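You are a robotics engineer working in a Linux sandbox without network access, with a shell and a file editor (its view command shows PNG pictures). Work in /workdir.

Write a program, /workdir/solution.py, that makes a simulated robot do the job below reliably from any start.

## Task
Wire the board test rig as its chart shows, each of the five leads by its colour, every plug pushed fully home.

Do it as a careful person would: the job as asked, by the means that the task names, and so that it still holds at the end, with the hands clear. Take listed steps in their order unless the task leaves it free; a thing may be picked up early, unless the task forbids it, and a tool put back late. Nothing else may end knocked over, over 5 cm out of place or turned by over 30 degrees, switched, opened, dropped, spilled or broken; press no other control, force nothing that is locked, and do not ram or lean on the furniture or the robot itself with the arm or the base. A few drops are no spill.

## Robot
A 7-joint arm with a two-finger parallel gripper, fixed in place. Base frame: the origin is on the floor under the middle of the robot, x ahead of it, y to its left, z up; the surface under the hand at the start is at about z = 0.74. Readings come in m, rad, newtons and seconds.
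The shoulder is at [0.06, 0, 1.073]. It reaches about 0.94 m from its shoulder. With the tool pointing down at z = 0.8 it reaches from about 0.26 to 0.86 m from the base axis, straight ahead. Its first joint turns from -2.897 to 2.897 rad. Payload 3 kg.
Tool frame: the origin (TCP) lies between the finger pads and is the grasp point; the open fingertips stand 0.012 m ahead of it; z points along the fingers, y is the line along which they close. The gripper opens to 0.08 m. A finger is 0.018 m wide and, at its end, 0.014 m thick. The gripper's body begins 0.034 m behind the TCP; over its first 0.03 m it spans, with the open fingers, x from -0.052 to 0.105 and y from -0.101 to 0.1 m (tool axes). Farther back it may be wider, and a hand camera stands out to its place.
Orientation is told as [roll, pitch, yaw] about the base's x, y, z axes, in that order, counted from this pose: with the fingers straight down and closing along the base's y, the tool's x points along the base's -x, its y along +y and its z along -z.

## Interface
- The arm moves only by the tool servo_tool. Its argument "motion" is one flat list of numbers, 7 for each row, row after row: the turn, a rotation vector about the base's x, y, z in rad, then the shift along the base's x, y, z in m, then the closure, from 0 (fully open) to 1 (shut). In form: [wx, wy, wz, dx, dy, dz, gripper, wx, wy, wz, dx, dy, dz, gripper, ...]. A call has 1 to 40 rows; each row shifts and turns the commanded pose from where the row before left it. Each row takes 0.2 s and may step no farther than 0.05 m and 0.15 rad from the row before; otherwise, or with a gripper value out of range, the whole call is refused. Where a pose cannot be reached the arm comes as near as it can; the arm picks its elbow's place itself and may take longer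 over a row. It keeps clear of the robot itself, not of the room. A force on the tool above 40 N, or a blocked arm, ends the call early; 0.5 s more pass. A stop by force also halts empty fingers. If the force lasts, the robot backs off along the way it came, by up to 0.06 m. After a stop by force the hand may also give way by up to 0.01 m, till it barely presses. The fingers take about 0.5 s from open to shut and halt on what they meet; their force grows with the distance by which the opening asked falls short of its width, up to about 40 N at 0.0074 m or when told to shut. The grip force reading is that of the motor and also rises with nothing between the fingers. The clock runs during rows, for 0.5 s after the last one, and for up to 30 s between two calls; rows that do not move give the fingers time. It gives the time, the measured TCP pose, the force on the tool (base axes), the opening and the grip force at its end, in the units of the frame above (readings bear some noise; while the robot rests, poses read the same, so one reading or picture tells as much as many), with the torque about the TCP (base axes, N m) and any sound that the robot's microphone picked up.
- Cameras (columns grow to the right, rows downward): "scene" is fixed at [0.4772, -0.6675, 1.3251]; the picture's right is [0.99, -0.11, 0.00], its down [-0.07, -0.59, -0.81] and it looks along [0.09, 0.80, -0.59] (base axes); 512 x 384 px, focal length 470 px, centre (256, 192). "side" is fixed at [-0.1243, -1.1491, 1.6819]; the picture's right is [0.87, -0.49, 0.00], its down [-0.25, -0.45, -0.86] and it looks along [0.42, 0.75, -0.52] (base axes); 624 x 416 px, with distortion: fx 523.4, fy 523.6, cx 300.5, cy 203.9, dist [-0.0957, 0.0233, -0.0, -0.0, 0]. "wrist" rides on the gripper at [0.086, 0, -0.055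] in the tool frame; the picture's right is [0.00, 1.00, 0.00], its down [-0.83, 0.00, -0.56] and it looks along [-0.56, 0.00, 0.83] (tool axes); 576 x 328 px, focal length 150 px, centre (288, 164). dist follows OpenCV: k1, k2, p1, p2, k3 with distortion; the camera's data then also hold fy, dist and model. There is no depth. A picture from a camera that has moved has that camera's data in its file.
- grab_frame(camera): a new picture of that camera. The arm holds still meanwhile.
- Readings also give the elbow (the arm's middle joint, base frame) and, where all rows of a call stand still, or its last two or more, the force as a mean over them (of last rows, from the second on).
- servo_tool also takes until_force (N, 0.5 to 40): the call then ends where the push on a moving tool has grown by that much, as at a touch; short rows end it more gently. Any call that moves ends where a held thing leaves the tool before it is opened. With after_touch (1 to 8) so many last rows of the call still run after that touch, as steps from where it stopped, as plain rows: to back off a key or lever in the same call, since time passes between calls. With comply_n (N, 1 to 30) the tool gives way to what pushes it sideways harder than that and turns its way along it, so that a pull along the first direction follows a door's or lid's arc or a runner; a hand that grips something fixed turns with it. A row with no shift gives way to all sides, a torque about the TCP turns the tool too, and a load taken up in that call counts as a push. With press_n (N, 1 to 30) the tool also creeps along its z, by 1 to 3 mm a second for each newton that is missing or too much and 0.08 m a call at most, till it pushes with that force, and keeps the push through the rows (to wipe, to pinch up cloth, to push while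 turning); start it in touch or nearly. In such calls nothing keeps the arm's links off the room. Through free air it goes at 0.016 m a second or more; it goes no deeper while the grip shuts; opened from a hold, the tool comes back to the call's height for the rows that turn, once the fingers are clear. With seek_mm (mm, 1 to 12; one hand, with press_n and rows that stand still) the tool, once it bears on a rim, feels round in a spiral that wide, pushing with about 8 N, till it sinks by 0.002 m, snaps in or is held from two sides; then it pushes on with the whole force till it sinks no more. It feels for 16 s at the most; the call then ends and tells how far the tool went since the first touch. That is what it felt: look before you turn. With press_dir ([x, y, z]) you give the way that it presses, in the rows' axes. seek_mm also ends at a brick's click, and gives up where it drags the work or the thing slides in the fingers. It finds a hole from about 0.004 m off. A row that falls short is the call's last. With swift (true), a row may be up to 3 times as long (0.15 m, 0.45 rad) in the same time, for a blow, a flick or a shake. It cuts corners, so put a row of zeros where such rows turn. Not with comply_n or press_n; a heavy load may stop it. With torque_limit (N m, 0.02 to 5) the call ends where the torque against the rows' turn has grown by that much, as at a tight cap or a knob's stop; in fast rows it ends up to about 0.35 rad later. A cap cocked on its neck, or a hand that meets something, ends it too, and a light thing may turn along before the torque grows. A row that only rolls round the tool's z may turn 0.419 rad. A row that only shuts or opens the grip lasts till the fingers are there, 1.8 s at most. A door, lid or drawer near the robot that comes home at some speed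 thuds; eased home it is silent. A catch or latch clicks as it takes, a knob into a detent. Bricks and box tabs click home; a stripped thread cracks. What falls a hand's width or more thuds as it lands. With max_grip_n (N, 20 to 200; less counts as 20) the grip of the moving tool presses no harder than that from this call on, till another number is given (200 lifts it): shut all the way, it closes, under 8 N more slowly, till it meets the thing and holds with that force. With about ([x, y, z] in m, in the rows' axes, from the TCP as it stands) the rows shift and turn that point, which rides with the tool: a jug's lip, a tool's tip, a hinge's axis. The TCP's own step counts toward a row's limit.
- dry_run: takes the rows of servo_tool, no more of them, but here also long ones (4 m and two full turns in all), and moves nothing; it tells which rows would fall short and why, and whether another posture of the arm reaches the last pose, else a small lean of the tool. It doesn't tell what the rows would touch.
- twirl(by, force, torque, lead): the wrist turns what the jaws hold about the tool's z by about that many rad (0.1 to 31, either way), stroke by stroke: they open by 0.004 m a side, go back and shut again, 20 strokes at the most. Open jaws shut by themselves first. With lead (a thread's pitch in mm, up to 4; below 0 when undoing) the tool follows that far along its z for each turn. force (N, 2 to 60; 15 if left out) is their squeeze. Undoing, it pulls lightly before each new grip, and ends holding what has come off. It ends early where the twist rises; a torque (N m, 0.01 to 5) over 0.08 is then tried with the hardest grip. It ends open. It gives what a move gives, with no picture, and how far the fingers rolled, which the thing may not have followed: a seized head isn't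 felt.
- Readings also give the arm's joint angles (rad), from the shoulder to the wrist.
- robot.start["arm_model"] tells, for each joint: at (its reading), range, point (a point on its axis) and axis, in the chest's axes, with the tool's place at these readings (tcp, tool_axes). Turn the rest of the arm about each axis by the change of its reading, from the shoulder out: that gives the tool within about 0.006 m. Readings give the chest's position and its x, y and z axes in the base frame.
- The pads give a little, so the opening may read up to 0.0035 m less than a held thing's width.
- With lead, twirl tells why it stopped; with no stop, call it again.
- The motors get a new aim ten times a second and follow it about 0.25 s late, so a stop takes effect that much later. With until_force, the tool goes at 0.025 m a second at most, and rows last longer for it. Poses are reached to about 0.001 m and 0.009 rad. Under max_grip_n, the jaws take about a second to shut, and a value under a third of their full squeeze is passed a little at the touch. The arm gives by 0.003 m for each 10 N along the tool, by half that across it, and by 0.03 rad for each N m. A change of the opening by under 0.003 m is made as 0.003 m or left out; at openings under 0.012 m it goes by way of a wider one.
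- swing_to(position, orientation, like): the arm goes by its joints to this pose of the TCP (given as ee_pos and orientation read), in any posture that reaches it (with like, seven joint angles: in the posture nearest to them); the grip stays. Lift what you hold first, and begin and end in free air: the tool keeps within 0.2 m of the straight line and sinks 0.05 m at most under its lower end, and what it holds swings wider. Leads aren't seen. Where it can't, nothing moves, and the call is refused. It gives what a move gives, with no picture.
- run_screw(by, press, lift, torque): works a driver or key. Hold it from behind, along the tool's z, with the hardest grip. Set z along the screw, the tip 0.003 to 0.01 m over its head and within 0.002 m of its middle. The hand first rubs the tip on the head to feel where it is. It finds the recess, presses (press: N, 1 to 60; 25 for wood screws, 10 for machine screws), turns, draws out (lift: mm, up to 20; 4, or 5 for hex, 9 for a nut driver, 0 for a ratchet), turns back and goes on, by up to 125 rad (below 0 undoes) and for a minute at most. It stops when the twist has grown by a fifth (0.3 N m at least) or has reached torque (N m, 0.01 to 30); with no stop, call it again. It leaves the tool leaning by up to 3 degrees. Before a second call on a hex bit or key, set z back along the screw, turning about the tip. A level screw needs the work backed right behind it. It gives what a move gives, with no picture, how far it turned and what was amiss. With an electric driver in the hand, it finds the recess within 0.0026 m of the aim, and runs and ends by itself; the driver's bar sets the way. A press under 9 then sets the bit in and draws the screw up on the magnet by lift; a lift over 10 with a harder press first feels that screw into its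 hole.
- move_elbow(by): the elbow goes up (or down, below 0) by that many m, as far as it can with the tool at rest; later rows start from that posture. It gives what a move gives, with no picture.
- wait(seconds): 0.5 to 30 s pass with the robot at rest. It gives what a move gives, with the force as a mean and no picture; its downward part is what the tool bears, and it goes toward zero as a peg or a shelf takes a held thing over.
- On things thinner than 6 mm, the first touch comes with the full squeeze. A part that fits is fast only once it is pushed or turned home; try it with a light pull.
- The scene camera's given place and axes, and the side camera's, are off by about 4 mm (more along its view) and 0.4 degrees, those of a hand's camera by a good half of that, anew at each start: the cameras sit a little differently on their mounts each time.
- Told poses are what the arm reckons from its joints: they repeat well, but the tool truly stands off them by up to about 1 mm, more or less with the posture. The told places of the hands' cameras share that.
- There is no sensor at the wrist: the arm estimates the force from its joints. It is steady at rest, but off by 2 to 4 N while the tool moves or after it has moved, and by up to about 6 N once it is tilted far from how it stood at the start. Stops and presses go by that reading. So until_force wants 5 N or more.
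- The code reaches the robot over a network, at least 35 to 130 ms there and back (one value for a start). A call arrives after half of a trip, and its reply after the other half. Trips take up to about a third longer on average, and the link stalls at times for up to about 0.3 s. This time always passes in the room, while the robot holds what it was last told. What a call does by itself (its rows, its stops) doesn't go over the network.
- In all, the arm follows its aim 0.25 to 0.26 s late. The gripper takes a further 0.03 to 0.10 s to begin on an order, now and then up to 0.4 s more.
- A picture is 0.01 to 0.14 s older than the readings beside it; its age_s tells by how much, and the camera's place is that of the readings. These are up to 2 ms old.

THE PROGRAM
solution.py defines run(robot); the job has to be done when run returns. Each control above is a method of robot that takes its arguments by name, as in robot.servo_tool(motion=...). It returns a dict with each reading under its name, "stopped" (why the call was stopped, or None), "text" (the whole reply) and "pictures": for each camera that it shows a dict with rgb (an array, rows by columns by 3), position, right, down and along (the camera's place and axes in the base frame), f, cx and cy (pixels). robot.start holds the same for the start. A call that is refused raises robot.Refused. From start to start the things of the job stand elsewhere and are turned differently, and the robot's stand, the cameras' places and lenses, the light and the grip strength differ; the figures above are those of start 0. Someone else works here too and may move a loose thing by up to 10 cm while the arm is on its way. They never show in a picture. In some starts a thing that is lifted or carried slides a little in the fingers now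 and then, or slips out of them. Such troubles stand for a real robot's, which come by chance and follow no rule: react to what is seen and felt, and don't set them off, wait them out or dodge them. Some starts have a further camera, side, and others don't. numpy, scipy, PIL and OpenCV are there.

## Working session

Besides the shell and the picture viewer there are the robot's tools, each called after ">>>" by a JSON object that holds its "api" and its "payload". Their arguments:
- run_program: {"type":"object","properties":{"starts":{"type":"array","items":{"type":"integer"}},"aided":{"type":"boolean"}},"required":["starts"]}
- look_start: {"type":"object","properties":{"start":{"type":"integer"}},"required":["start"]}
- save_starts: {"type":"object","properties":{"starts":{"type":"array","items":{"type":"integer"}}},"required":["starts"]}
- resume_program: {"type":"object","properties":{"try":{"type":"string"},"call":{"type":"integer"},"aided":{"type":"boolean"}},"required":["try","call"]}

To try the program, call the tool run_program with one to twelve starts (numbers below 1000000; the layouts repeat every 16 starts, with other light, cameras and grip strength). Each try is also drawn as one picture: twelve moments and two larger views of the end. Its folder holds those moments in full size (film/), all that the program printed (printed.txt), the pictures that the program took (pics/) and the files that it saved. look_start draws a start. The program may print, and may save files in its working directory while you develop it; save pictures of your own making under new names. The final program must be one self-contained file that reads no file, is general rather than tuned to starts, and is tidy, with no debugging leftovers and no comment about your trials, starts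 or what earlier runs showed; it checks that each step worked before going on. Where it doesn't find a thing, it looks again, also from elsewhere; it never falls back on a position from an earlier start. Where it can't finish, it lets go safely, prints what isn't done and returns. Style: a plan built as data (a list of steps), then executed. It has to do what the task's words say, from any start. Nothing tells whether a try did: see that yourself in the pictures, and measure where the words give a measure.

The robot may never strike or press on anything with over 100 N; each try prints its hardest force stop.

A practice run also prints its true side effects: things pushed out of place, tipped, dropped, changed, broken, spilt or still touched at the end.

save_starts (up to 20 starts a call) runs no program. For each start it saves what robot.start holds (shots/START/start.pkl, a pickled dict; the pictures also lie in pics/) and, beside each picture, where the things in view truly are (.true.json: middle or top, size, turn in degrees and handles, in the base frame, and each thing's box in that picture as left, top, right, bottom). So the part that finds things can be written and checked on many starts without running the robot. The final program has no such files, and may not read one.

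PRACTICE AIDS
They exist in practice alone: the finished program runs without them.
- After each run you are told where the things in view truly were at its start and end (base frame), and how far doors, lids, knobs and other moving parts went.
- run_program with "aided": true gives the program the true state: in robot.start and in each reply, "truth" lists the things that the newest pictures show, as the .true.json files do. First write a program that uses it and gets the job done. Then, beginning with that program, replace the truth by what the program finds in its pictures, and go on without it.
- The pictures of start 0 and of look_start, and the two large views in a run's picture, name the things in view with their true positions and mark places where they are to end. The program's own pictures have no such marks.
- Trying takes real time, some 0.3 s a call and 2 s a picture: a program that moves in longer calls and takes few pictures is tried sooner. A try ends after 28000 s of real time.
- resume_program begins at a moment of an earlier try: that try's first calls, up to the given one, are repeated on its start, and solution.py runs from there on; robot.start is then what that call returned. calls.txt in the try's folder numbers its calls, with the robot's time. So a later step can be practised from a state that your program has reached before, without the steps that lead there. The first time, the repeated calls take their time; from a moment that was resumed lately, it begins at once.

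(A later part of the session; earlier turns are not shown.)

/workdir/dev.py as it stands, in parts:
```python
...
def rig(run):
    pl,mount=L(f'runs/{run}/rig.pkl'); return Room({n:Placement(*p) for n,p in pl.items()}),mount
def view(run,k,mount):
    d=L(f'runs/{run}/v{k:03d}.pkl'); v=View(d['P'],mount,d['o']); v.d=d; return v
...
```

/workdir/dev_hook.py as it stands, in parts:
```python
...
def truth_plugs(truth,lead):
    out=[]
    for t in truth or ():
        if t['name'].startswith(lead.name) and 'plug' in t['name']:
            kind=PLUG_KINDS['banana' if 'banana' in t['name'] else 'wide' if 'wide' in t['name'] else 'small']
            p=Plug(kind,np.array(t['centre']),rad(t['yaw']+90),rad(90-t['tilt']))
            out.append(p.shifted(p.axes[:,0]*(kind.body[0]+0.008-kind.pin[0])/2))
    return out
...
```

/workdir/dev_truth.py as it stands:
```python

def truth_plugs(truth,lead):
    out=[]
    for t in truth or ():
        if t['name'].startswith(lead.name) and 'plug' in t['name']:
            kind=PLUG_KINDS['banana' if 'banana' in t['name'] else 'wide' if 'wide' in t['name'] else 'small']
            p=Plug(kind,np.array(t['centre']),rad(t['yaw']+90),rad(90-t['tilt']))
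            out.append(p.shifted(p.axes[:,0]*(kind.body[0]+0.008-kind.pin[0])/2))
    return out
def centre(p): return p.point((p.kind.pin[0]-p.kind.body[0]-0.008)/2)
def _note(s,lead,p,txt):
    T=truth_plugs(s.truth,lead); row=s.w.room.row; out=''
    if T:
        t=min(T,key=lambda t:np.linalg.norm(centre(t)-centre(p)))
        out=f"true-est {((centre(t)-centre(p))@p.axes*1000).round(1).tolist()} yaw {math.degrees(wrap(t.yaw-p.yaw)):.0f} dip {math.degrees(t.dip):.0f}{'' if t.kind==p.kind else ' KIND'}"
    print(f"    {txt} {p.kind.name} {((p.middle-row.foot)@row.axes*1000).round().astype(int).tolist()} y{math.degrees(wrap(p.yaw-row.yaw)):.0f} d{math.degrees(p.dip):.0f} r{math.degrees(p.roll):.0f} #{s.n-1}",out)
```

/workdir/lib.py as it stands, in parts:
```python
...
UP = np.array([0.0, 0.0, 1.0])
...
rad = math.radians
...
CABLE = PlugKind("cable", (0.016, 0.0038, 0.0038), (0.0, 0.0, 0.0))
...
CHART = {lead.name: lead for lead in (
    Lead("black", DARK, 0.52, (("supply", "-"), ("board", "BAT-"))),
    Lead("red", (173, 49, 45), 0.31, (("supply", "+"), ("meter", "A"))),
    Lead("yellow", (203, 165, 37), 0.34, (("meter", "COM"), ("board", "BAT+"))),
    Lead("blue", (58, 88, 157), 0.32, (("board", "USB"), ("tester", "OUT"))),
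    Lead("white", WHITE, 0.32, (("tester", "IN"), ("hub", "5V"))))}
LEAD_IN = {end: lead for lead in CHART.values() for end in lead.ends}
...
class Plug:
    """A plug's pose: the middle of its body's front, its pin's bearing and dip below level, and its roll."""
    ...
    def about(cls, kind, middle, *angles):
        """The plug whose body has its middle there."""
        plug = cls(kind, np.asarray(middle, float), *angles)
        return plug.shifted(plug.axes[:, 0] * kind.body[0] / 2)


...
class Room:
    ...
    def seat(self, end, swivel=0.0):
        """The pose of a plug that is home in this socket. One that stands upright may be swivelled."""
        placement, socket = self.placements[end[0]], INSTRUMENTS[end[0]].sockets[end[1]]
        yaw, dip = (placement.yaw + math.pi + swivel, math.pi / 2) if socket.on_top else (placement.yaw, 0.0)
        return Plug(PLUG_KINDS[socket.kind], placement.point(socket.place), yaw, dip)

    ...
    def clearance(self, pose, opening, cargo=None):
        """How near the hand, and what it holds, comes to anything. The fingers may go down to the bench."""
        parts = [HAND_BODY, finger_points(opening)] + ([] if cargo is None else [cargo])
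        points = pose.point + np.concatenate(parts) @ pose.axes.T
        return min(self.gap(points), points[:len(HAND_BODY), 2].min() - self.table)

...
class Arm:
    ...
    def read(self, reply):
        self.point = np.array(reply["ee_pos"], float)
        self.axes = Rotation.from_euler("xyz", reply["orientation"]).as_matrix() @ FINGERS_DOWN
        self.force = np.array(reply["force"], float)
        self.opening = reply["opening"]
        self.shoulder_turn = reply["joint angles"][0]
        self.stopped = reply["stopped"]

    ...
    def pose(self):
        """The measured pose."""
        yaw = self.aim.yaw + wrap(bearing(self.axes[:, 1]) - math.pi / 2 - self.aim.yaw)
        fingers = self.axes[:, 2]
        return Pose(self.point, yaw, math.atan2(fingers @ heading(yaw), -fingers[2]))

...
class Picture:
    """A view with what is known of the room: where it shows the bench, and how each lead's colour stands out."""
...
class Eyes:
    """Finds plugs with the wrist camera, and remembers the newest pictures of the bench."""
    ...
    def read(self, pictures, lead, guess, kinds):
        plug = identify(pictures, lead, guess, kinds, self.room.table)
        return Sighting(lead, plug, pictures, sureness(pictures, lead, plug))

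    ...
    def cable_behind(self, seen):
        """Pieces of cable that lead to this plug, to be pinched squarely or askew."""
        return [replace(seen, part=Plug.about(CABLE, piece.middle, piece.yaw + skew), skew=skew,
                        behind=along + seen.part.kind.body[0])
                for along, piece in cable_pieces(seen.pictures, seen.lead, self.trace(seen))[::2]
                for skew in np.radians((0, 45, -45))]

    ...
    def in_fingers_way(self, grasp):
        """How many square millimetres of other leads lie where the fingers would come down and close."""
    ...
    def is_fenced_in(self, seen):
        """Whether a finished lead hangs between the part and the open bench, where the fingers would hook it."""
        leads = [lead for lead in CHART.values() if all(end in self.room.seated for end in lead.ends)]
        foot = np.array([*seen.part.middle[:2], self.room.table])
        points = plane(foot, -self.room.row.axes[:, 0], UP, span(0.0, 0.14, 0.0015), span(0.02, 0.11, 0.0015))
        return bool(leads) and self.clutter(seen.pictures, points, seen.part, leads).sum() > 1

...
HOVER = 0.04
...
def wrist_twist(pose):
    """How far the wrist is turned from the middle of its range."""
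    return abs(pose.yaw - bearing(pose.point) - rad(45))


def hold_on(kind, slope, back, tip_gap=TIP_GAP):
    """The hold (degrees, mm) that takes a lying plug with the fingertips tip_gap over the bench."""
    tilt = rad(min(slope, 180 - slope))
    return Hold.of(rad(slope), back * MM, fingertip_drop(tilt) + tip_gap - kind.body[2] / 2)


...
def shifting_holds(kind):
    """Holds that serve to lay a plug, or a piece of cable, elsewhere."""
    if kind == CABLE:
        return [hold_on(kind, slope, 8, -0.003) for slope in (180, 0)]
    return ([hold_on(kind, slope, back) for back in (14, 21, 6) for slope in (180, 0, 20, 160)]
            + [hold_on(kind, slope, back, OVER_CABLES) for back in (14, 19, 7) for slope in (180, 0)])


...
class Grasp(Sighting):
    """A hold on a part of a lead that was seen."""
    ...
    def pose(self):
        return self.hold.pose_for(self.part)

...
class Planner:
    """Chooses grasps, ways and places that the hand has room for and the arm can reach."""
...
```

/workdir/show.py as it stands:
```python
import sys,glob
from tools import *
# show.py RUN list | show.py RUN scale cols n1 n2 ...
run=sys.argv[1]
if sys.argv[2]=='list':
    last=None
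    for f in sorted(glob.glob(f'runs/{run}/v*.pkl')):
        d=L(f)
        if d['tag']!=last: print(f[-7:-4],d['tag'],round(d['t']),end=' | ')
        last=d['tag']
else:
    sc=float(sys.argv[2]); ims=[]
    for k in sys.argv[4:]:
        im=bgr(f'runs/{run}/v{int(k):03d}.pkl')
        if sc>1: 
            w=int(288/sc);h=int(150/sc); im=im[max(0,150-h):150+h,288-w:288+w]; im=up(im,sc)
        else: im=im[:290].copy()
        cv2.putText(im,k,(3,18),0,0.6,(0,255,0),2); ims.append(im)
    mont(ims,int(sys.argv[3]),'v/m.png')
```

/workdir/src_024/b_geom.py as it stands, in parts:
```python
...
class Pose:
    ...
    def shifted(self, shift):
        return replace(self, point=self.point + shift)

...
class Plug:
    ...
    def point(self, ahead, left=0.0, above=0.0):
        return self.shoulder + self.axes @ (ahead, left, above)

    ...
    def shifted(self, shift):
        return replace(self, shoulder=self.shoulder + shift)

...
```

View /workdir/v/m.png

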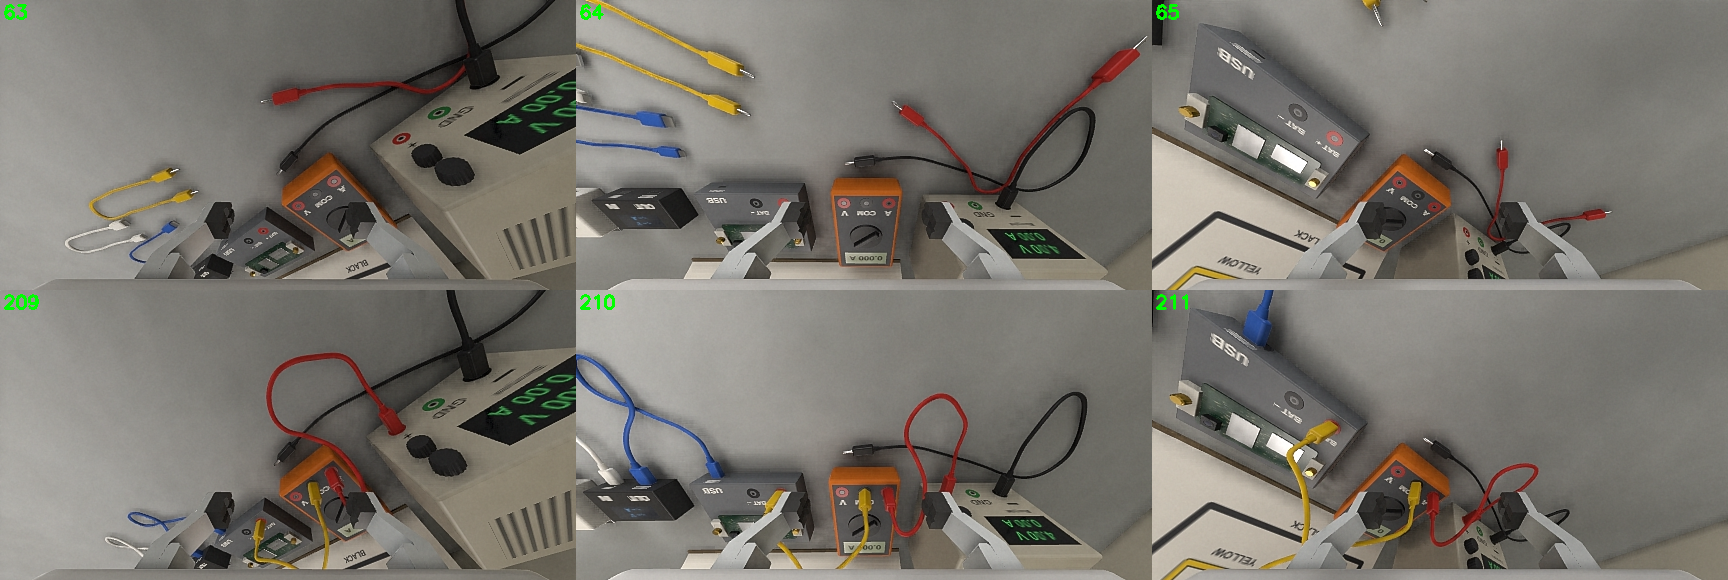

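```bash
cd /workdir && cat src/f_plugs.py; cat dev.py; cat t_skew.py
```

```text
# ---------------------------------------------------------------- seeing plugs

WORK_AREA = Box(np.zeros(3), np.eye(3), np.array([-0.40, -0.62, -0.002]), np.array([0.16, 0.42, 0.0]))
EDGE_BLUR = 0.55
SHADOW = 0.2
STRIDE = 0.005


def all_but(lead):
    return [other for other in CHART.values() if other != lead]


def chroma(rgb):
    """Hue and saturation as one complex number."""
    red, green, blue = np.moveaxis(np.asarray(rgb, np.float32), -1, 0)
    return ((red - green) + 1j * (green - blue)) / (np.maximum(np.maximum(red, green), blue) + 15)


class Picture:
    """A view with what is known of the room: where it shows the bench, and how each lead's colour stands out."""

    def __init__(self, view, room):
        self.view = view
        rows, columns = view.room.shape
        pixels = np.stack(np.meshgrid(np.arange(0.5, columns, 2), np.arange(0.5, rows, 2)), -1)
        rays = view.ray(pixels)

        def full_size(mask):
            return cv2.resize(mask.astype(np.uint8), (columns, rows), interpolation=cv2.INTER_NEAREST) > 0

        hits = [box.is_hit(view.place, rays, 0.003) for box in room.fixtures]
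        area = replace(WORK_AREA, origin=room.row.foot, axes=room.row.axes).is_hit(view.place, rays, 0.0)
        self.off_chart = full_size(area & ~hits[0]) & (view.room > 0)
        self.bench = full_size(area & ~np.any(hits, axis=0)) & (view.room > 0)
        self.chroma = chroma(cv2.GaussianBlur(view.rgb, (0, 0), 0.4))
        self.light = view.rgb.mean(axis=2)
        self.likenesses = {}

    @cached_property
    def bench_light(self):
        """How bright the bare bench would be at each pixel."""
        shown = self.bench & (np.abs(self.chroma) < 0.15)
        light = self.light
        for band in (0.45, 0.2, 0.12):
            weight = shown.astype(np.float32)
            sums = sum(share * cv2.GaussianBlur(np.dstack([light * weight, weight])[::2, ::2], (0, 0), blur)
                       for share, blur in ((1.0, 6), (0.01, 20)))
            level = cv2.resize((sums[..., 0] + 1e-5 * GREY[0]) / (sums[..., 1] + 1e-5), light.shape[::-1])
            shown &= np.abs(light / level - 1) < band
        return level

    def likeness(self, lead):
        """For each pixel how much it looks like the lead (0 to 1), and whether that can be told there."""
        if lead.name not in self.likenesses:
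            plain = np.clip((0.3 - np.abs(self.chroma)) / 0.15, 0, 1)
            if lead.colour == DARK:
                level = 0.9 * self.bench_light
                found = (level - self.light) / (0.62 * level) * plain, self.bench
            elif lead.colour == WHITE:
                level = self.bench_light
                rise = np.clip(self.view.brightest - level, 0.14 * level, 0.45 * level)
                found = (self.light - level) / rise * plain, self.bench
            else:
                share = self.chroma / chroma(lead.colour)
                found = share.real * np.clip((0.45 - np.abs(np.angle(share))) / 0.15, 0, 1), self.off_chart
            self.likenesses[lead.name] = np.clip(found[0], 0, 1.1).astype(np.float32), found[1]
        return self.likenesses[lead.name]

    def any_of(self, leads):
        """For each pixel how much it looks like one of the leads, and not merely like a shadow."""
        leads = tuple(leads)
        if leads not in self.likenesses:
            self.likenesses[leads] = np.max([np.multiply(*self.likeness(lead)) - SHADOW * (lead.colour == DARK)
                                             for lead in leads], axis=0).astype(np.float32)
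        return self.likenesses[leads]


def sweep(pictures, lead, points):
    """How much the points look like the lead in all the pictures that show them; 0 if fewer than two do."""
    total, least, count = 0.0, 1.0, 0
    for picture in pictures:
        likeness, known = picture.likeness(lead)
        shown = picture.view.sample(known.astype(np.float32), points) > 0.7
        value = picture.view.sample(likeness, points)
        total, least, count = total + value * shown, np.minimum(least, np.where(shown, value, 1.0)), count + shown
    return np.where(count >= 2, (total / np.maximum(count, 1) + least) / 2, 0.0).astype(np.float32)


def bar_filter(angle, cell):
    """A filter that answers to a plug's body lying at that angle from the rows' axis, and not to a cable."""
    rows, columns = np.meshgrid(*[span(-18, 18, cell)] * 2, indexing="ij")
    along = np.abs(rows * math.cos(angle) + columns * math.sin(angle))
    across = np.abs(columns * math.cos(angle) - rows * math.sin(angle))
    core, edges, flanks = across < 2.5, (across >= 2.5) & (across < 6), (across > 9) & (across < 13)
    parts = [(part & (along < 11)).astype(np.float32) for part in (core, edges, flanks)]
    return sum(weight * part / part.sum() for weight, part in zip((0.2, 0.8, -0.5), parts))


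def thick_spots(pictures, lead, room, count=5):
    """The likeliest places of the lead's plugs, each as (middle, bearing of its length)."""
    cell, angles = 2.0, np.radians(np.arange(0, 180, 15))
    rows, columns = (span(low / MM, high / MM, cell) * MM for low, high in zip(WORK_AREA.low[:2], WORK_AREA.high[:2]))
    back, left, _ = room.row.axes.T
    filters = [bar_filter(angle, cell) for angle in angles]
    spots = []
    for height in (0.007, 0.017, 0.028, 0.04, 0.052, 0.065, 0.08):
        points = plane(room.row.foot + UP * height, back, left, rows, columns)
        image = sweep(pictures, lead, points)
        answers = np.array([cv2.filter2D(image, -1, kernel) for kernel in filters])
        best = answers.max(axis=0)
        for cell_at in map(tuple, np.argwhere((best > 0.25) & (best == ndimage.maximum_filter(best, 9)))):
            spots.append((best[cell_at], points[cell_at], room.row.yaw + angles[answers[:, cell_at[0], cell_at[1]].argmax()]))
    kept = []
    for _, middle, yaw in sorted(spots, key=lambda spot: -spot[0]):
        if all(np.linalg.norm((middle - other) * (1, 1, 0.5)) > 0.018 for other, _ in kept):
            kept.append((middle, yaw))
    return kept[:count]


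def soft_quads(pixels, quads):
    """How much each of the convex quadrangles covers each pixel, with blurred edges."""
    sides = np.roll(quads, -1, axis=1) - quads
    normals = sides[..., ::-1] * (-1, 1) / (np.linalg.norm(sides, axis=-1, keepdims=True) + 1e-9)
    normals *= np.sign(np.einsum("qd,qd->q", quads[:, 2] - quads[:, 0], normals[:, 0]) + 1e-12)[:, None, None]
    inside = normals @ pixels.T - np.einsum("qsd,qsd->qs", normals, quads)[..., None]
    steps = 0.5 + 0.5 * np.tanh(inside / (2 * EDGE_BLUR))
    return np.maximum(steps[:, :2] + steps[:, 2:] - 1, 0).prod(axis=1)


def plug_parts(plug, view, pixels):
    """How much the body's three visible faces, the cable's end and the pin cover each pixel, and the faces' normals."""
    length, width, height = plug.kind.body
    half, middle = np.array([length, width, height]) / 2, np.array([-length / 2, 0.0, 0.0])
    eye = (view.place - plug.shoulder) @ plug.axes
    facing = np.diag(np.where(eye > middle, 1.0, -1.0))
    ring = np.array([(-1, -1), (-1, 1), (1, 1), (1, -1)])
    quads = [middle + (facing[k] + ring @ np.eye(3)[[k - 1, k - 2]]) * half for k in range(3)]
    shown = [abs(eye[k] - middle[k]) > half[k] for k in range(3)]
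    across = unit([0.0, eye[2], -eye[1]])
    pin = np.abs(across[1:]) @ plug.kind.pin[1:] / 2 if plug.kind.name != "banana" else plug.kind.pin[1] / 2
    for (near, wide), (far, narrow) in (((-length, 0.003), (-length - 0.008, 0.0025)),
                                        ((-length - 0.008, 0.0019), (-length - 0.02, 0.0019)),
                                        ((0.0, pin), (plug.kind.pin[0], pin))):
        quads.append([across * radius + (x, 0, 0)
                      for x, radius in ((near, -wide), (near, wide), (far, narrow), (far, -narrow))])
    cover = soft_quads(pixels, view.project(plug.shoulder + np.array(quads) @ plug.axes.T))
    faces = cover[:3] * np.array(shown)[:, None]
    free = np.maximum(1 - faces.sum(axis=0), 0)
    return np.vstack([faces, (cover[3] + cover[4]) * free, cover[5] * free]), facing @ plug.axes.T


class Evidence:
    """The pixels round a plug in some pictures, and how well a pose of the plug explains them."""

    def __init__(self, pictures, lead, plug, radius=0.014, reach=0.021, anywhere=False):
        self.lead, self.patches = lead, []
        for picture in pictures:
            view = picture.view
            likeness, known = picture.likeness(lead)
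            known = view.room > 0 if anywhere else known
            mask = np.zeros(known.shape, np.uint8)
            for point in (plug.middle + plug.axes[:, 0] * ahead for ahead in np.linspace(-reach, reach, 8)):
                depth = (point - view.place) @ view.axes[2]
                if depth > 0.03:
                    centre = tuple(int(x) for x in view.project(point).round())
                    cv2.circle(mask, centre, math.ceil(radius * view.focal / depth), 1, -1)
            hidden = picture.any_of(other for other in all_but(lead) if other.colour not in (DARK, WHITE)) > 0.6
            rows, columns = np.nonzero(mask & known & ~hidden)
            if len(rows) > 0.3 * mask.sum() > 0:
                self.patches.append((view, np.stack([columns, rows], -1).astype(float), likeness[rows, columns]))

    def misses(self, plug):
        """What is left of each pixel when every part of the plug is given the shade that suits it best."""
        left = []
        for view, pixels, values in self.patches:
            parts, normals = plug_parts(plug, view, pixels)
            if self.lead.colour == WHITE:
                usual = np.array([*np.clip(normals[:, 2] * 1.2, 0.0, 0.9), 0.6, 0.3, 0.0])
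                firmness = np.array([3.0, 3.0, 3.0, 10.0, 1.0, 30.0])
            else:
                usual, firmness = np.array([0.95, 0.95, 0.95, 0.9, 0.0, 0.0]), np.array([30.0, 30, 30, 60, 20, 30])
            parts = np.vstack([parts, 1 - parts.sum(axis=0)])
            shades = np.linalg.solve(parts @ parts.T + np.diag(firmness), parts @ values + firmness * usual)
            left += [values - shades @ parts, np.sqrt(firmness) * (shades - usual)]
        return np.concatenate(left)

    def score(self, plug):
        """The share of the pictures' variation that this pose explains."""
        total = sum(((values - values.mean()) ** 2).sum() for _, _, values in self.patches)
        return 1 - (self.misses(plug) ** 2).sum() / max(total, 1.0) if self.patches else -1.0

    def fit(self, make, start, leeway):
        """The best plug make(x) for numbers x near start; leeway tells how far each may stray."""
        def residuals(x):
            return np.concatenate([self.misses(make(start + x * leeway)), 0.5 * x])

        if not self.patches:
            return make(start)
        found = least_squares(residuals, np.zeros(len(start)), loss="soft_l1", f_scale=0.25, max_nfev=25,
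                              ftol=1e-4, xtol=1e-3)
        return make(start + found.x * leeway)


def fit_free(evidence, plug):
    """The pose near this one that explains the evidence best."""
    return evidence.fit(lambda x: Plug.about(plug.kind, x[:3], *x[3:]),
                        np.array([*plug.middle, plug.yaw, plug.dip, plug.roll]), np.array([0.01] * 3 + [0.4] * 3))


def fit_lying(evidence, plug, table):
    """The same for a plug that lies flat on the bench."""
    height = table + plug.kind.body[2] / 2
    return evidence.fit(lambda x: Plug.about(plug.kind, (x[0], x[1], height), x[2]),
                        np.array([*plug.middle[:2], plug.yaw]), np.array([0.01, 0.01, 0.4]))


def read_plug(evidence, guesses, table):
    """The best fit from any of the guesses, flat on the bench if that serves as well."""
    free = max((fit_free(evidence, guess) for guess in guesses), key=evidence.score)
    lying = max((fit_lying(evidence, replace(free, kind=kind), table) for kind in {guess.kind for guess in guesses}),
                key=evidence.score)
    plug = lying if evidence.score(lying) > evidence.score(free) - 0.025 else free
    alike = 4 if plug.kind.name == "banana" else 2
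    return replace(plug, roll=wrap(alike * plug.roll) / alike)


def sureness(pictures, lead, plug):
    """How well a plug explains the pixels round it, or those close beside it where other things lie near."""
    close = Evidence(pictures, lead, plug, plug.kind.body[1] / 2 + 0.0045, 0.013)
    return max(Evidence(pictures, lead, plug).score(plug), close.score(plug))


def identify(pictures, lead, guess, kinds, table):
    """The best reading of a guessed plug, of any of the kinds and either way round."""
    plug = fit_free(Evidence(pictures, lead, guess, 0.017), guess)
    for _ in range(3):
        guesses = [Plug.about(kind, plug.middle, *angles) for kind in kinds
                   for angles in ((plug.yaw, plug.dip), (plug.yaw + math.pi, -plug.dip))]
        plug = read_plug(Evidence(pictures, lead, plug), guesses, table)
        if np.linalg.norm(plug.middle - guesses[0].middle) < 0.003:
            break
    return plug


def looks_home(pictures, lead, seat):
    """Whether the clearest of the pictures shows the plug's rear end where it is when the plug is home."""
    out = -seat.axes[:, 0]
    views = [Evidence([picture], lead, seat.shifted(out * 0.011), 0.01, 0.012, anywhere=True) for picture in pictures]
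    score, stands_out = max(((evidence.score(seat.shifted(out * by)), by)
                             for evidence in views for by in span(-0.003, 0.012, 0.0005)), default=(0.0, 0.0))
    print(f'    look {lead.name} n{len(views)} {score:.2f} out {stands_out * 1000:.1f}')  # dev
    return score > 0.5 and stands_out < 0.0023


def trace_cable(pictures, lead, part, length, table):
    """Follow the cable in 3-D from the rear of a plug. Gives points a STRIDE apart."""
    bends = np.array(list(itertools.product((-0.3, -0.15, 0.0, 0.15, 0.3), repeat=2)))
    steps = np.column_stack([np.ones(len(bends)), bends])
    steps *= STRIDE / np.linalg.norm(steps, axis=1, keepdims=True)
    rear = -part.kind.body[0]
    paths, scores = np.array([[part.point(rear + STRIDE), part.point(rear)]]), np.zeros(1)
    for _ in range(round(length / STRIDE)):
        ahead = paths[:, -1] - paths[:, -2]
        left = np.cross(UP + (0.01, 0.0, 0.0), ahead)
        frame = np.stack([ahead, left, np.cross(ahead, left)], 1)
        points = paths[:, -1:] + steps @ (frame / np.linalg.norm(frame, axis=-1, keepdims=True))
        points[..., 2] = np.maximum(points[..., 2], table + CABLE.body[2] / 2)
        totals = (scores[:, None] + sweep(pictures, lead, points) - 0.8 * (bends ** 2).sum(axis=1)).ravel()
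        points, order = points.reshape(-1, 3), np.argsort(-totals)
        _, distinct = np.unique((points[order] / 0.0015).round(), axis=0, return_index=True)
        kept = order[np.sort(distinct)[:200]]
        paths, scores = np.concatenate([paths[kept // len(bends)], points[kept, None]], 1), totals[kept]
    return paths[0, 1:]


def cable_pieces(pictures, lead, path):
    """The well-seen, fairly level pieces of a traced cable, each as (how far along it lies, piece)."""
    seen = sweep(pictures, lead, path[None])[0]
    backs = {k: unit(path[k - 2] - path[k + 2]) for k in range(3, len(path) - 2) if seen[k - 2:k + 3].min() > 0.25}
    return [(k * STRIDE, Plug.about(CABLE, path[k], bearing(back))) for k, back in backs.items() if abs(back[2]) < 0.7]


def covered_length(pictures, lead, plug, path):
    """How far behind the plug's shoulder another lead last lies across it or its cable's end; 0 if none does."""
    corners = np.vstack([plug.shoulder, path])
    lengths = np.concatenate([[0.0], plug.kind.body[0] + STRIDE * np.arange(len(path))])
    marks = span(0.002, 0.13, MM)
    points = np.stack([np.interp(marks, lengths, axis) for axis in corners.T], -1)[None]
    lasts = []
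    for picture in pictures:
        own = picture.view.sample(picture.likeness(lead)[0], points)[0]
        other = picture.view.sample(picture.any_of(all_but(lead)), points)[0]
        lasts.append(marks[(other > 0.55) & (own < 0.45)].max(initial=0.0))
    return float(np.median(lasts))
from tools import *
import lib, glob, math
from lib import *
def rig(run):
    pl,mount=L(f'runs/{run}/rig.pkl'); return Room({n:Placement(*p) for n,p in pl.items()}),mount
def view(run,k,mount):
    d=L(f'runs/{run}/v{k:03d}.pkl'); v=View(d['P'],mount,d['o']); v.d=d; return v
def u8(rgb): return np.clip(rgb,0,255).astype(np.uint8)[...,::-1].copy()
import time
exec(open('dev_truth.py').read().split('def run')[0].split('\n',1)[1] if False else open('dev_truth.py').read())
def tags(run):
    out={}
    for f in sorted(glob.glob(f'runs/{run}/v*.pkl')): out.setdefault(L(f)['tag'],[]).append(int(f[-7:-4]))
    return out
def err(p,T):
    t=min(T,key=lambda t:np.linalg.norm(t.middle-p.middle))
    c=lambda q:q.point((q.kind.pin[0]-q.kind.body[0])/2)
    return t,((p.shoulder-t.shoulder)@t.axes*1000).round(1),round(math.degrees(wrap(p.yaw-t.yaw)),1)
def draw(im,v,p,col=(0,255,0),s=1,o=(0,0)):
    L_,w,h=p.kind.body
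    for z in (h/2,):
        q=np.array([p.point(a,b,z) for a,b in ((0,-w/2),(0,w/2),(-L_,w/2),(-L_,-w/2))])
        cv2.polylines(im,[(((v.project(q)-o+0.5)*s-0.5)*16).astype(np.int32)],True,col,1,cv2.LINE_AA,4)
    cv2.polylines(im,[(((v.project(np.array([p.point(0),p.point(p.kind.pin[0])]))-o+0.5)*s-0.5)*16).astype(np.int32)],False,col,1,cv2.LINE_AA,4)
def groups(run,prefix):
    out=[];last=None
    for f in sorted(glob.glob(f'runs/{run}/v*.pkl')):
        t=L(f)['tag']
        if t.startswith(prefix):
            if t!=last: out.append((t.split()[1],[]))
            out[-1][1].append(int(f[-7:-4]))
        last=t
    return out
def seats_true(room,truth):
    out={}
    for lead in CHART.values():
        for t in truth_plugs(truth,lead.name and lead):
            for end in lead.ends:
                s=room.seat(end)
                if np.linalg.norm(centre(t)-centre(s))<0.008:
                    out[end]=(lead,room.seat(end,wrap(4*(t.yaw-s.yaw))/4) if s.dip>0 else s,(centre(s)-centre(t))@s.axes[:,0])
    return out
from dev import *
runs='024_start48 024_start49 017_start2 024_start51 017_start4 017_start5 019_start6 024_start55 024_start56 024_start57 024_start58 022_start11 024_start60 024_start61 022_start14 024_start63'.split()
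for r in runs:
    room,mount=rig(r); pl=Planner(None,room,None); o=[]
    ks=[g for n,g in groups(r,'find') if n=='black'][0][:4]
    vs=[view(r,k,mount) for k in ks]; pics=[Picture(v,room) for v in vs]
    for name in ('black','blue'):
        lead=CHART[name]; T=sum((truth_plugs(v.d['truth'],lead) for v in vs),[])
        t=min(T,key=lambda t:room.gap(t.middle))
        path=trace_cable(pics,lead,t,0.15,room.table); pcs=cable_pieces(pics,lead,path)
        s=f"{name} gap {room.gap(t.middle)*1000:.0f} plug:"
        for skews in ((0,),(20,-20)):
            s+=str(sum(pl.fits(Grasp(lead,Plug.about(t.kind,t.middle,t.yaw+rad(k)),hold=h)) for h in shifting_holds(t.kind) for k in skews))+'/'
        for skews in ((0,),(30,-30),(45,-45)):
            ok=[a for a,p in pcs if any(pl.fits(Grasp(lead,Plug.about(CABLE,p.middle,p.yaw+rad(k)),skew=rad(k),hold=h)) for h in shifting_holds(CABLE) for k in skews)]
            s+=f" c{skews[0]}:{round(ok[0]*1000) if ok else '-'}({len(ok)})"
        o.append(s)
    print('L',int(r.split('start')[1])%16,' | '.join(o))
```

```bash
cd /workdir && cat > t_do.py <<'EOF'
from dev import *
r='027_start75'
room,mount=rig(r)
class E(Eyes):
    pass
eyes=Eyes(None,room); pl=Planner(None,room,eyes)
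for ks,seated in (((63,64,65),[('supply','-')]),((74,75,76),[('supply','-')]),((220,221,222),[e for e in LEAD_IN if e!=('board','BAT-')])):
    room.seated={e:room.seat(e) for e in seated}
    vs=[view(r,k,mount) for k in ks]; pics=[Picture(v,room) for v in vs]
    lead=CHART['black']; T=truth_plugs(vs[-1].d['truth'],lead)
    t=min(T,key=lambda t:np.linalg.norm(t.middle-room.row.point((-28,0,6))))
    seen=eyes.read(pics,lead,t,[t.kind])
    print(ks,seen.score,[v.d['q'] for v in vs][-1])
    for s in [seen]+eyes.cable_behind(seen):
        for h in shifting_holds(s.part.kind):
            g=Grasp(**vars(s),hold=h)
            c=min(room.clearance(g.pose.shifted(UP*z),g.jaws) for z in (0,HOVER))
            if c>-0.002: print('  ',s.part.kind.name,round(s.behind,3),round(s.skew,1),round(math.degrees(h.slope)),'clear %.1f'%(c*1000),'way',eyes.in_fingers_way(g),'twist',round(math.degrees(wrist_twist(g.pose))),'yaw',round(math.degrees(g.pose.yaw)), eyes.is_fenced_in(g))
EOF
python3 t_do.py; sed -n '/^class Hold/,/^class /p' src/b_geom.py; grep -n "draw_out\|^connect red" runs/027_start75/printed.txt | head; grep -n "dry_run" runs/027_start75/calls.txt | head -3; head -5 runs/027_start75/calls.txt | cut -c1-200
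```

```text
(63, 64, 65) 0.6420696985359204 [0.822, 0.733, 0.175, 1.546, -0.201, 0.939, -0.485]
   banana 0.0 0.0 180 clear -1.5 way 8 twist 134 yaw -37 False
   banana 0.0 0.0 0 clear -1.5 way 8 twist 46 yaw 143 False
   banana 0.0 0.0 180 clear -1.5 way 8 twist 134 yaw -37 False
   banana 0.0 0.0 0 clear -1.5 way 8 twist 46 yaw 143 False
   banana 0.0 0.0 180 clear -1.5 way 8 twist 133 yaw -37 False
   banana 0.0 0.0 0 clear -1.5 way 8 twist 47 yaw 143 False
   cable 0.063 0.0 180 clear -1.6 way 0 twist 146 yaw -45 False
   cable 0.063 0.0 0 clear -1.6 way 0 twist 34 yaw 135 False
   cable 0.073 0.0 180 clear -0.6 way 0 twist 151 yaw -50 False
   cable 0.073 0.0 0 clear -0.6 way 0 twist 29 yaw 130 False
   cable 0.073 -0.8 0 clear -0.7 way 52 twist 16 yaw 85 False
   cable 0.083 0.0 180 clear -0.0 way 0 twist 155 yaw -54 False
   cable 0.083 0.0 0 clear -0.0 way 0 twist 25 yaw 126 False
   cable 0.083 -0.8 0 clear -0.4 way 45 twist 20 yaw 81 False
(74, 75, 76) 0.6335572609725888 [0.846, 0.724, 0.143, 1.559, -0.173, 0.927, -0.499]
   banana 0.0 0.0 180 clear -1.5 way 22 twist 133 yaw -37 False
   banana 0.0 0.0 0 clear -1.5 way 22 twist 47 yaw 143 False
   banana 0.0 0.0 180 clear -1.5 way 19 twist 134 yaw -37 False
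   banana 0.0 0.0 0 clear -1.5 way 19 twist 46 yaw 143 False
   banana 0.0 0.0 180 clear -1.5 way 22 twist 133 yaw -37 False
   banana 0.0 0.0 0 clear -1.5 way 22 twist 47 yaw 143 False
   cable 0.063 0.0 180 clear -0.8 way 0 twist 144 yaw -43 False
   cable 0.063 0.0 0 clear -0.8 way 0 twist 36 yaw 137 False
   cable 0.073 0.0 180 clear 0.4 way 3 twist 151 yaw -49 False
   cable 0.073 0.0 0 clear 0.4 way 2 twist 29 yaw 131 False
   cable 0.073 -0.8 0 clear 0.3 way 52 twist 16 yaw 86 False
   cable 0.083 -0.8 0 clear 0.8 way 50 twist 21 yaw 81 False
   cable 0.093 -0.8 0 clear -0.7 way 50 twist 26 yaw 77 False
   cable 0.123 -0.8 0 clear -1.8 way 131 twist 19 yaw 86 False
(220, 221, 222) 0.648297237922328 [0.822, 0.738, 0.175, 1.536, -0.194, 0.953, -0.494]
   banana 0.0 0.0 180 clear -1.7 way 10 twist 134 yaw -37 False
   banana 0.0 0.0 0 clear -1.7 way 10 twist 46 yaw 143 False
   banana 0.0 0.0 180 clear -1.6 way 10 twist 134 yaw -37 False
   banana 0.0 0.0 0 clear -1.6 way 10 twist 46 yaw 143 False
   cable 0.068 -0.8 180 clear 4.9 way 0 twist 11 yaw 88 False
   cable 0.078 0.0 180 clear -0.7 way 0 twist 48 yaw 145 False
   cable 0.078 0.0 0 clear -0.7 way 0 twist 132 yaw -35 False
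   cable 0.078 0.8 180 clear -0.2 way 0 twist 93 yaw 190 False
   cable 0.078 0.8 0 clear -0.2 way 0 twist 87 yaw 10 False
   cable 0.078 -0.8 180 clear 1.0 way 0 twist 3 yaw 100 False
   cable 0.088 0.0 180 clear -1.2 way 0 twist 52 yaw 149 False
   cable 0.088 0.0 0 clear -1.2 way 0 twist 128 yaw -31 False
   cable 0.088 0.8 180 clear 5.2 way 0 twist 97 yaw 194 False
   cable 0.088 0.8 0 clear 5.2 way 0 twist 83 yaw 14 False
   cable 0.088 -0.8 180 clear 1.5 way 0 twist 7 yaw 104 False
   cable 0.128 -0.8 180 clear -1.1 way 179 twist 158 yaw 254 False
   cable 0.148 0.8 180 clear -1.2 way 150 twist 85 yaw 12 False
   cable 0.148 0.8 0 clear -1.2 way 150 twist 95 yaw 192 False
   cable 0.168 -0.8 0 clear -1.0 way 55 twist 17 yaw 115 False
class Hold:
    """How a plug sits in the fingers: its shoulder in the tool's axes, and its pin's slope from the tool's x to z."""
    shoulder: np.ndarray
    slope: float

    @classmethod
    def of(cls, slope, back, above):
        """The hold whose grasp point lies back from the plug's shoulder and above its axis."""
        along = np.array([math.cos(slope), 0.0, math.sin(slope)])
        down = np.array([-along[2], 0.0, along[0]]) * math.copysign(1.0, along[0])
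        return cls(along * back + down * above, slope)

    def as_gripped(self, tool, plug):
        """This hold as it turns out when the tool, where it is, closes on the plug."""
        return replace(self, shoulder=tool.axes.T @ (plug.shoulder - tool.point) * (1, 0, 1))

    def pose_for(self, plug):
        """The tool's pose that goes with this pose of the plug."""
        if self.slope < math.pi / 2:
            pose = Pose(plug.shoulder, plug.yaw + math.pi, plug.dip - self.slope)
        else:
            pose = Pose(plug.shoulder, plug.yaw, math.pi - self.slope - plug.dip)
        return pose.shifted(-pose.axes @ self.shoulder).within_wrist()

    def plug_at(self, pose, kind):
        """The plug's pose that goes with this pose of the tool."""
        shoulder = pose.point + pose.axes @ self.shoulder
        if self.slope < math.pi / 2:
            return Plug(kind, shoulder, pose.yaw + math.pi, pose.tilt + self.slope)
        return Plug(kind, shoulder, pose.yaw, math.pi - self.slope - pose.tilt)


CAMERA_PLACE = np.array([0.086, 0.0, -0.055])
CAMERA_SLANT = rad(34.2)
CAMERA_AXES = np.array([[0.0, 1.0, 0.0], [-math.cos(CAMERA_SLANT), 0.0, -math.sin(CAMERA_SLANT)],
                        [-math.sin(CAMERA_SLANT), 0.0, math.cos(CAMERA_SLANT)]])


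def looking_at(target, yaw, slant, distance):
    """The tool pose whose camera sees target from that distance, slant off the vertical, in the picture's middle."""
    sight = heading(yaw) * math.sin(slant) - UP * math.cos(slant)
    pose = Pose(target - sight * distance, yaw, slant - CAMERA_SLANT)
    return pose.shifted(-pose.axes @ CAMERA_PLACE).within_wrist()


def bench_colour(pixels):
    """The commonest light, nearly grey colour: the bench's."""
    light = pixels.mean(axis=1)
    tint = (pixels[:, [0, 2]] + 5) / (pixels[:, 1:2] + 5)
    chosen = (np.abs(tint - 1).max(axis=1) < 0.35) & (light > 0.6 * np.percentile(light, 80))
    return np.median(pixels[chosen] if chosen.any() else pixels, axis=0).astype(np.float32)


def tones(rgb):
    """Brightness and two colour differences, weighted for matching drawings against pictures."""
    return rgb @ np.float32([[0.2, 1.0, 0.5], [0.3, -1.0, 0.5], [0.1, 0.0, -1.0]])


class View:
37:draw_out black (-130, -50, 0) 439.8
40:connect red 0 1 531.0
262:draw_out black (-130, -50, 0) 2165.2
263:connect red 0 1 2165.2
4:4 4.3 s dry_run
8:8 8.7 s dry_run
12:12 14.3 s dry_run
1 2.4 s servo_tool
2 3.2 s servo_tool
3 3.2 s grab_frame
4 4.3 s dry_run
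5 7.7 s servo_tool
```

```bash
cd /workdir && cat > t_do.py <<'EOF'
from dev import *
r='027_start75'
room,mount=rig(r)
eyes=Eyes(None,room); pl=Planner(None,room,eyes)
for ks,seated in (((63,64,65),[('supply','-')]),):
    room.seated={e:room.seat(e) for e in seated}
    vs=[view(r,k,mount) for k in ks]; pics=[Picture(v,room) for v in vs]
    lead=CHART['black']; T=truth_plugs(vs[-1].d['truth'],lead)
    t=min(T,key=lambda t:np.linalg.norm(t.middle-room.row.point((-28,0,6))))
    seen=eyes.read(pics,lead,t,[t.kind])
    print(ks,seen.score,[v.d['q'] for v in vs][-1])
    sk=[replace(seen,part=Plug.about(t.kind,seen.part.middle,seen.part.yaw+rad(k)),skew=rad(k)) for k in (30,-30,45,-45)]
    for s in [seen]+sk+eyes.cable_behind(seen):
        for slope in (180,0,160,20,150,30):
            h=hold_on(s.part.kind,slope,8,-0.003) if s.part.kind==CABLE else hold_on(s.part.kind,slope,14)
            g=Grasp(**vars(s),hold=h)
            c=min(room.clearance(g.pose.shifted(UP*z),g.jaws) for z in (0,HOVER))
            if c>0.002: print('  ',s.part.kind.name,round(s.behind,3),round(s.skew,1),round(math.degrees(h.slope)),'clear %.1f'%(c*1000),'way',eyes.in_fingers_way(g),'twist',round(math.degrees(wrist_twist(g.pose))),'yaw',round(math.degrees(g.pose.yaw)), eyes.is_fenced_in(g))
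EOF
python3 t_do.py; cat runs/027_start70/printed.txt | grep -v '^\. \|hover\|try \|in hand\|^ee_pos\|^orient\|^force\|^moment\|touch 0' | cut -c1-200 | sed -n '/^connect red/,$p' | head -120
```

```text
(63, 64, 65) 0.6420696985359204 [0.822, 0.733, 0.175, 1.546, -0.201, 0.939, -0.485]
connect red 0 1 348.9
    find 0.93 banana [-155, 71, 6] y-105 d0 r0 #60 true-est [1.6, -0.4, 0.4] yaw -0 dip 0
    find 0.91 banana [-115, 61, 6] y-105 d0 r0 #60 true-est [1.3, -0.1, 0.4] yaw 0 dip 0
    grip 0.0112 29.9
    push 14.8:3 13.3:4 10.8:8 8.8:9 8.5:15 8.1:21 | side [ 0.2 -0.5] [-5.  2.]
    push 14.3:2 12.3:6 11.3:11 8.9:12 8.5:19 8.4:20 8.1:24 | side [0.3 1.3] [-5.  8.]
    push 15.3:2 15.3:12 | side [0.4 0.2] [-2.  1.]
    push 14.2:2 12.3:4 11.5:8 9.0:9 8.7:17 8.2:23 | side [1.8 0.2] [-3.  6.]
    push 15.2:3 15.2:12 | side [ 0.1 -0.7] [-4.  3.]
    push 15.1:3 13.5:4 10.9:6 8.4:7 8.1:14 8.0:21 | side [ 1.5 -0.9] [-4.  0.]
    push 15.4:4 12.1:5 10.9:10 8.7:11 8.2:18 8.2:22 | side [-1.1 -1.3] [-8.  2.]
    push 15.5:2 15.5:11 | side [ 1.  -0.2] [-2.  1.]
    push 15.4:3 15.3:12 | side [0.5 0.1] [-1.  2.]
    push 15.5:4 15.4:11 | side [ 0.7 -0.1] [-1.  2.]
    push 15.4:5 15.3:13 | side [0.4 0.4] [-2.  3.]
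    push 15.6:2 15.6:11 | side [0.2 0.5] [-2.  2.]
    push 15.5:5 15.4:11 | side [ 0.2 -0.1] [-1.  2.]
    push 15.5:2 15.5:11 | side [ 0.6 -0.1] [-2.  2.]
    push 15.2:4 15.1:12 | side [ 0.5 -1. ] [-2.  0.]
    push 15.1:4 15.0:11 | side [ 1.1 -0.4] [-2.  1.]
    push 15.4:3 15.4:10 | side [ 0.5 -0.1] [-2.  2.]
    push 15.2:6 15.2:11 | side [0.7 0.5] [-2.  2.]
Trouble in step ('connect', 'red', 0, 1): the plug did not go in
    aside [-210.   60.    6.] 0
connect red 0 1 553.5
    find 0.95 banana [-211, 60, 6] y-112 d0 r0 #69 true-est [1.5, -0.5, 0.4] yaw 0 dip 0
    find 0.93 banana [-112, 59, 6] y-112 d0 r0 #72 true-est [0.7, -0.1, 0.4] yaw -1 dip 0
    grip 0.0115 30.2
    push 13.9:2 12.2:4 10.3:7 7.1:7 6.0:10 4.5:15 0.8:12 0.8:20 0.8:22 | side [ 0.3 -0.9] [-5.  2.]
    push 0.8:6 0.7:13 0.7:21 0.6:27 | side [0.9 0.2] [-7.  6.]
    find 0.93 banana [-115, 60, 6] y-99 d0 r0 #81 true-est [1.4, -0.4, 0.4] yaw -0 dip 0
    shift grasp banana 0.0 skew 0.0 cov 0.0 43 20 [ 2.2164  0.     11.4533]
    touch 3.6
    grip 0.0112 29.9
    aside [-150.   30.    6.] 30
    find 0.90 banana [-109, 20, 9] y-95 d4 r-26 #89 true-est [1.7, 0.9, -0.4] yaw 0 dip 3
    grip 0.0112 30.6
    push 14.3:1 14.1:6 14.1:11 | side [-0.6  0.7] [1. 3.]
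    push 15.2:3 15.2:7 15.1:13 | side [ 0.6 -0.1] [0. 3.]
    push 14.5:0 12.2:3 11.0:5 7.4:5 6.5:9 5.5:13 1.3:9 1.2:15 1.1:20 1.1:20 1.1:22 | side [ 0.2 -0.2] [3. 6.]
    push 1.1:5 1.0:10 0.8:15 0.8:21 0.7:24 0.6:26 0.6:28 | side [-0.1 -0.2] [2. 9.]
set_aside black (-220, 90, 0) 809.3
    find 0.91 banana [-177, -81, 6] y-114 d0 r0 #98 true-est [1.1, 0.7, 0.4] yaw 0 dip 0
    shift grasp banana 0.0 skew 0.0 cov 0.0 1 0 [14.    0.    7.65]
    grip 0.0112 29.7
    aside [-240.   90.    6.] 0
    find 0.91 banana [-246, 94, 6] y-156 d0 r0 #106 true-est [0.6, 0.3, 0.4] yaw 1 dip 0
connect yellow 1 0 904.3
    find 0.94 banana [-259, -126, 6] y72 d0 r0 #113 true-est [0.6, 0.4, 0.4] yaw 1 dip 0
    find 0.96 banana [-219, -138, 6] y73 d0 r0 #113 true-est [1.3, 0.3, 0.4] yaw -1 dip 0
    grip 0.0115 30.0
    push 14.5:-0 14.5:5 14.5:10 | side [-0.9  0.9] [-0.  4.]
    push 13.8:0 12.5:3 10.5:4 7.2:6 7.2:9 7.0:15 6.1:20 5.9:21 5.9:21 5.6:22 | side [ 0.  -0.5] [-0.  6.]
    push 5.6:5 5.1:9 4.6:12 0.1:11 0.1:17 0.0:22 -0.1:25 -0.1:27 | side [-0.1 -0.2] [-1.  8.]
    push -0.0:5 -0.1:11 -0.2:16 -0.2:21 -0.2:25 -0.3:26 | side [0.  0.4] [-1.  8.]
    find 0.95 banana [-88, -166, 10] y166 d14 r9 #122 true-est [1.0, -0.3, 1.2] yaw 18 dip 11
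    grip 0.015 30.3
    push 14.0:1 13.0:6 10.2:6 6.8:5 5.7:10 4.7:13 0.2:10 -0.1:15 -0.1:22 | side [-0.3 -0.1] [-0.  5.]
    push 0.0:6 -0.1:12 -0.2:16 -0.3:22 -0.5:26 -0.8:28 | side [-0.1  0.2] [-2.  8.]
connect blue 0 1 1093.0
    find 0.95 small [-18, -271, 4] y70 d0 r0 #131 true-est [1.2, 0.4, 0.3] yaw -0 dip 0
    find 0.95 wide [-54, -255, 4] y72 d0 r0 #131 true-est [0.5, 0.2, -0.2] yaw -0 dip 0
    grip 0.0122 29.5
    push 7.9:5 7.0:10 5.0:15 1.6:12 1.4:22 | side [0.2 0.1] [3. 7.]
    push 1.5:10 1.3:21 1.1:26 1.1:25 0.9:30 | side [ 0.1 -0.6] [2. 9.]
    find 0.95 wide [-75, -195, 4] y58 d0 r0 #140 true-est [1.0, 0.2, 0.8] yaw -1 dip 0
    grip 0.0154 29.8
    push 10.5:0 8.3:3 6.5:8 5.2:13 1.0:11 0.9:17 0.8:25 | side [-0.3 -0.7] [3. 5.]
    push 0.7:11 0.5:21 0.4:27 | side [-0.   0.1] [4. 9.]
connect white 0 1 1247.4
    find 0.92 small [-142, -265, 4] y126 d0 r0 #149 true-est [-0.0, 0.1, 0.3] yaw 0 dip 0
    find 0.94 wide [-175, -304, 4] y118 d0 r0 #149 true-est [-0.3, -0.1, -0.2] yaw -0 dip 0
    shift grasp cable 0.134 skew 0.0 cov 0.081 104 0 [8.  0.  7.1]
    grip 0.0026 30.5
    aside [-120. -480.    2.] 0
    find 0.89 small [-116, -380, 4] y92 d0 r0 #156 true-est [-0.0, 0.6, 0.3] yaw 0 dip 0
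    find 0.94 wide [-152, -388, 4] y90 d0 r0 #156 true-est [-0.3, 0.0, -0.2] yaw -1 dip 0
    grip 0.0122 29.9
    push 7.6:0 5.6:2 4.2:9 3.1:15 -0.4:15 -0.4:22 | side [-0.2 -0.6] [1. 4.]
    push -0.1:10 -0.2:16 -0.4:27 | side [-0.2 -0.3] [5. 8.]
    find 0.93 wide [-180, -317, 4] y109 d0 r0 #165 true-est [-0.5, 0.4, -0.2] yaw -0 dip 0
    grip 0.0154 29.8
    push 10.2:2 8.1:6 6.2:10 5.0:15 0.7:11 0.5:20 0.4:23 | side [-0.3 -0.9] [7. 4.]
    push 0.4:10 0.3:17 0.1:28 | side [-0.2 -0. ] [7. 9.]
inspect hub 1468.4
    look white n2 0.91 out 1.0
inspect tester 1476.9
    look blue n2 0.93 out 1.0
    look white n2 0.84 out 0.5
inspect board 1486.7
    look blue n2 0.24 out -3.0
    look blue n3 0.24 out -3.0
Trouble in step ('inspect', 'board'): the plug is not in its socket
inspect board 1520.8
    look yellow n2 0.91 out -1.0
survey 1532.5
connect black 0 1532.5
draw_out black (-130, -50, 0) 1532.5
    find 0.92 banana [-246, 94, 6] y-156 d0 r0 #183 true-est [0.6, 0.3, 0.4] yaw 1 dip 0
connect red 0 1 1564.7
set_aside black (-220, 90, 0) 1564.7
    find 0.90 banana [-246, 94, 6] y-156 d0 r0 #190 true-est [0.6, 0.4, 0.4] yaw 1 dip 0
connect yellow 1 0 1606.1
connect blue 0 1 1606.1
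    find 0.94 small [-5, -206, 12] y14 d-9 r4 #197 true-est [1.0, -0.1, -1.2] yaw -2 dip -6
    grip 0.0118 29.7
    [stop] 1653.6 stopped in row 3: the force on the tool changed by as much a [-2.7, -1.0, 3.6] [0.6151, 0.3772, 0.7707]
Trouble in step ('connect', 'blue', 0, 1): the lead snagged
    aside [ -90. -180.    4.] 0
    [stop] 1655.1 stopped in row 2: the force on the tool changed by as much a [-3.1, -1.6, 3.4] [0.614, 0.3768, 0.7729]
    [stop] 1656.1 stopped in row 1: the force on the tool changed by as much a [-1.9, -0.6, 1.1] [0.6139, 0.3764, 0.7727]
connect blue 0 1 1666.6
    find 0.95 small [-24, -200, 4] y42 d0 r0 #205 true-est [0.4, 0.7, 0.3] yaw 0 dip 0
    grip 0.0122 30.0
    push 7.9:2 7.0:10 5.2:13 1.1:11 1.0:20 0.9:23 | side [-0.1 -1.1] [3. 4.]
    push 0.9:10 0.7:19 0.7:27 | side [-0.3  0.2] [2. 9.]
connect white 0 1 1741.6
inspect hub 1741.6
    look white n2 0.91 out 1.0
inspect tester 1750.6
```

```bash
cd /workdir && cat > t_x.py <<'EOF'
from dev import *
import sys
r=sys.argv[1]; name=sys.argv[2]; a,b=int(sys.argv[3]),int(sys.argv[4])
room,mount=rig(r); last=None
for k in range(a,b):
    d=L(f'runs/{r}/v{k:03d}.pkl')
    s=[(t['name'][-12:],((np.array(t['centre'])-room.row.foot)@room.row.axes*1000).round().tolist(),t['tilt']) for t in d['truth'] if t['name'].startswith(name) and 'plug' in t['name']]
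    if s!=last: print(k,d['tag'],round(d['t']),s)
    last=s
EOF
python3 t_x.py 027_start70 blue 130 180 | cut -c1-170
```

```text
130 find blue 1121 [('ide usb plug', [-54.0, -254.0, 4.0], 90), ('all usb plug', [-18.0, -270.0, 4.0], 90)]
133 hand blue 1150 [('ide usb plug', [-69.0, -203.0, 4.0], 90), ('all usb plug', [-24.0, -203.0, 14.0], 92)]
134 find blue 1176 [('ide usb plug', [-75.0, -194.0, 5.0], 90), ('all usb plug', [-4.0, -202.0, 13.0], 91)]
142 hand blue 1226 [('ide usb plug', [-17.0, -303.0, 14.0], 90), ('all usb plug', [-4.0, -202.0, 13.0], 90)]
143 find white 1251 [('ide usb plug', [7.0, -303.0, 13.0], 90), ('all usb plug', [-4.0, -202.0, 13.0], 90)]
150 find white 1314 [('ide usb plug', [7.0, -303.0, 13.0], 90), ('all usb plug', [-5.0, -205.0, 13.0], 90)]
175 check board 1528 [('ide usb plug', [7.0, -303.0, 13.0], 90), ('all usb plug', [-5.0, -205.0, 11.0], 96)]
```

```bash
cd /workdir && python3 show.py 027_start75 1 3 21 24 34 41 44 52
```

```text
(no output)
```

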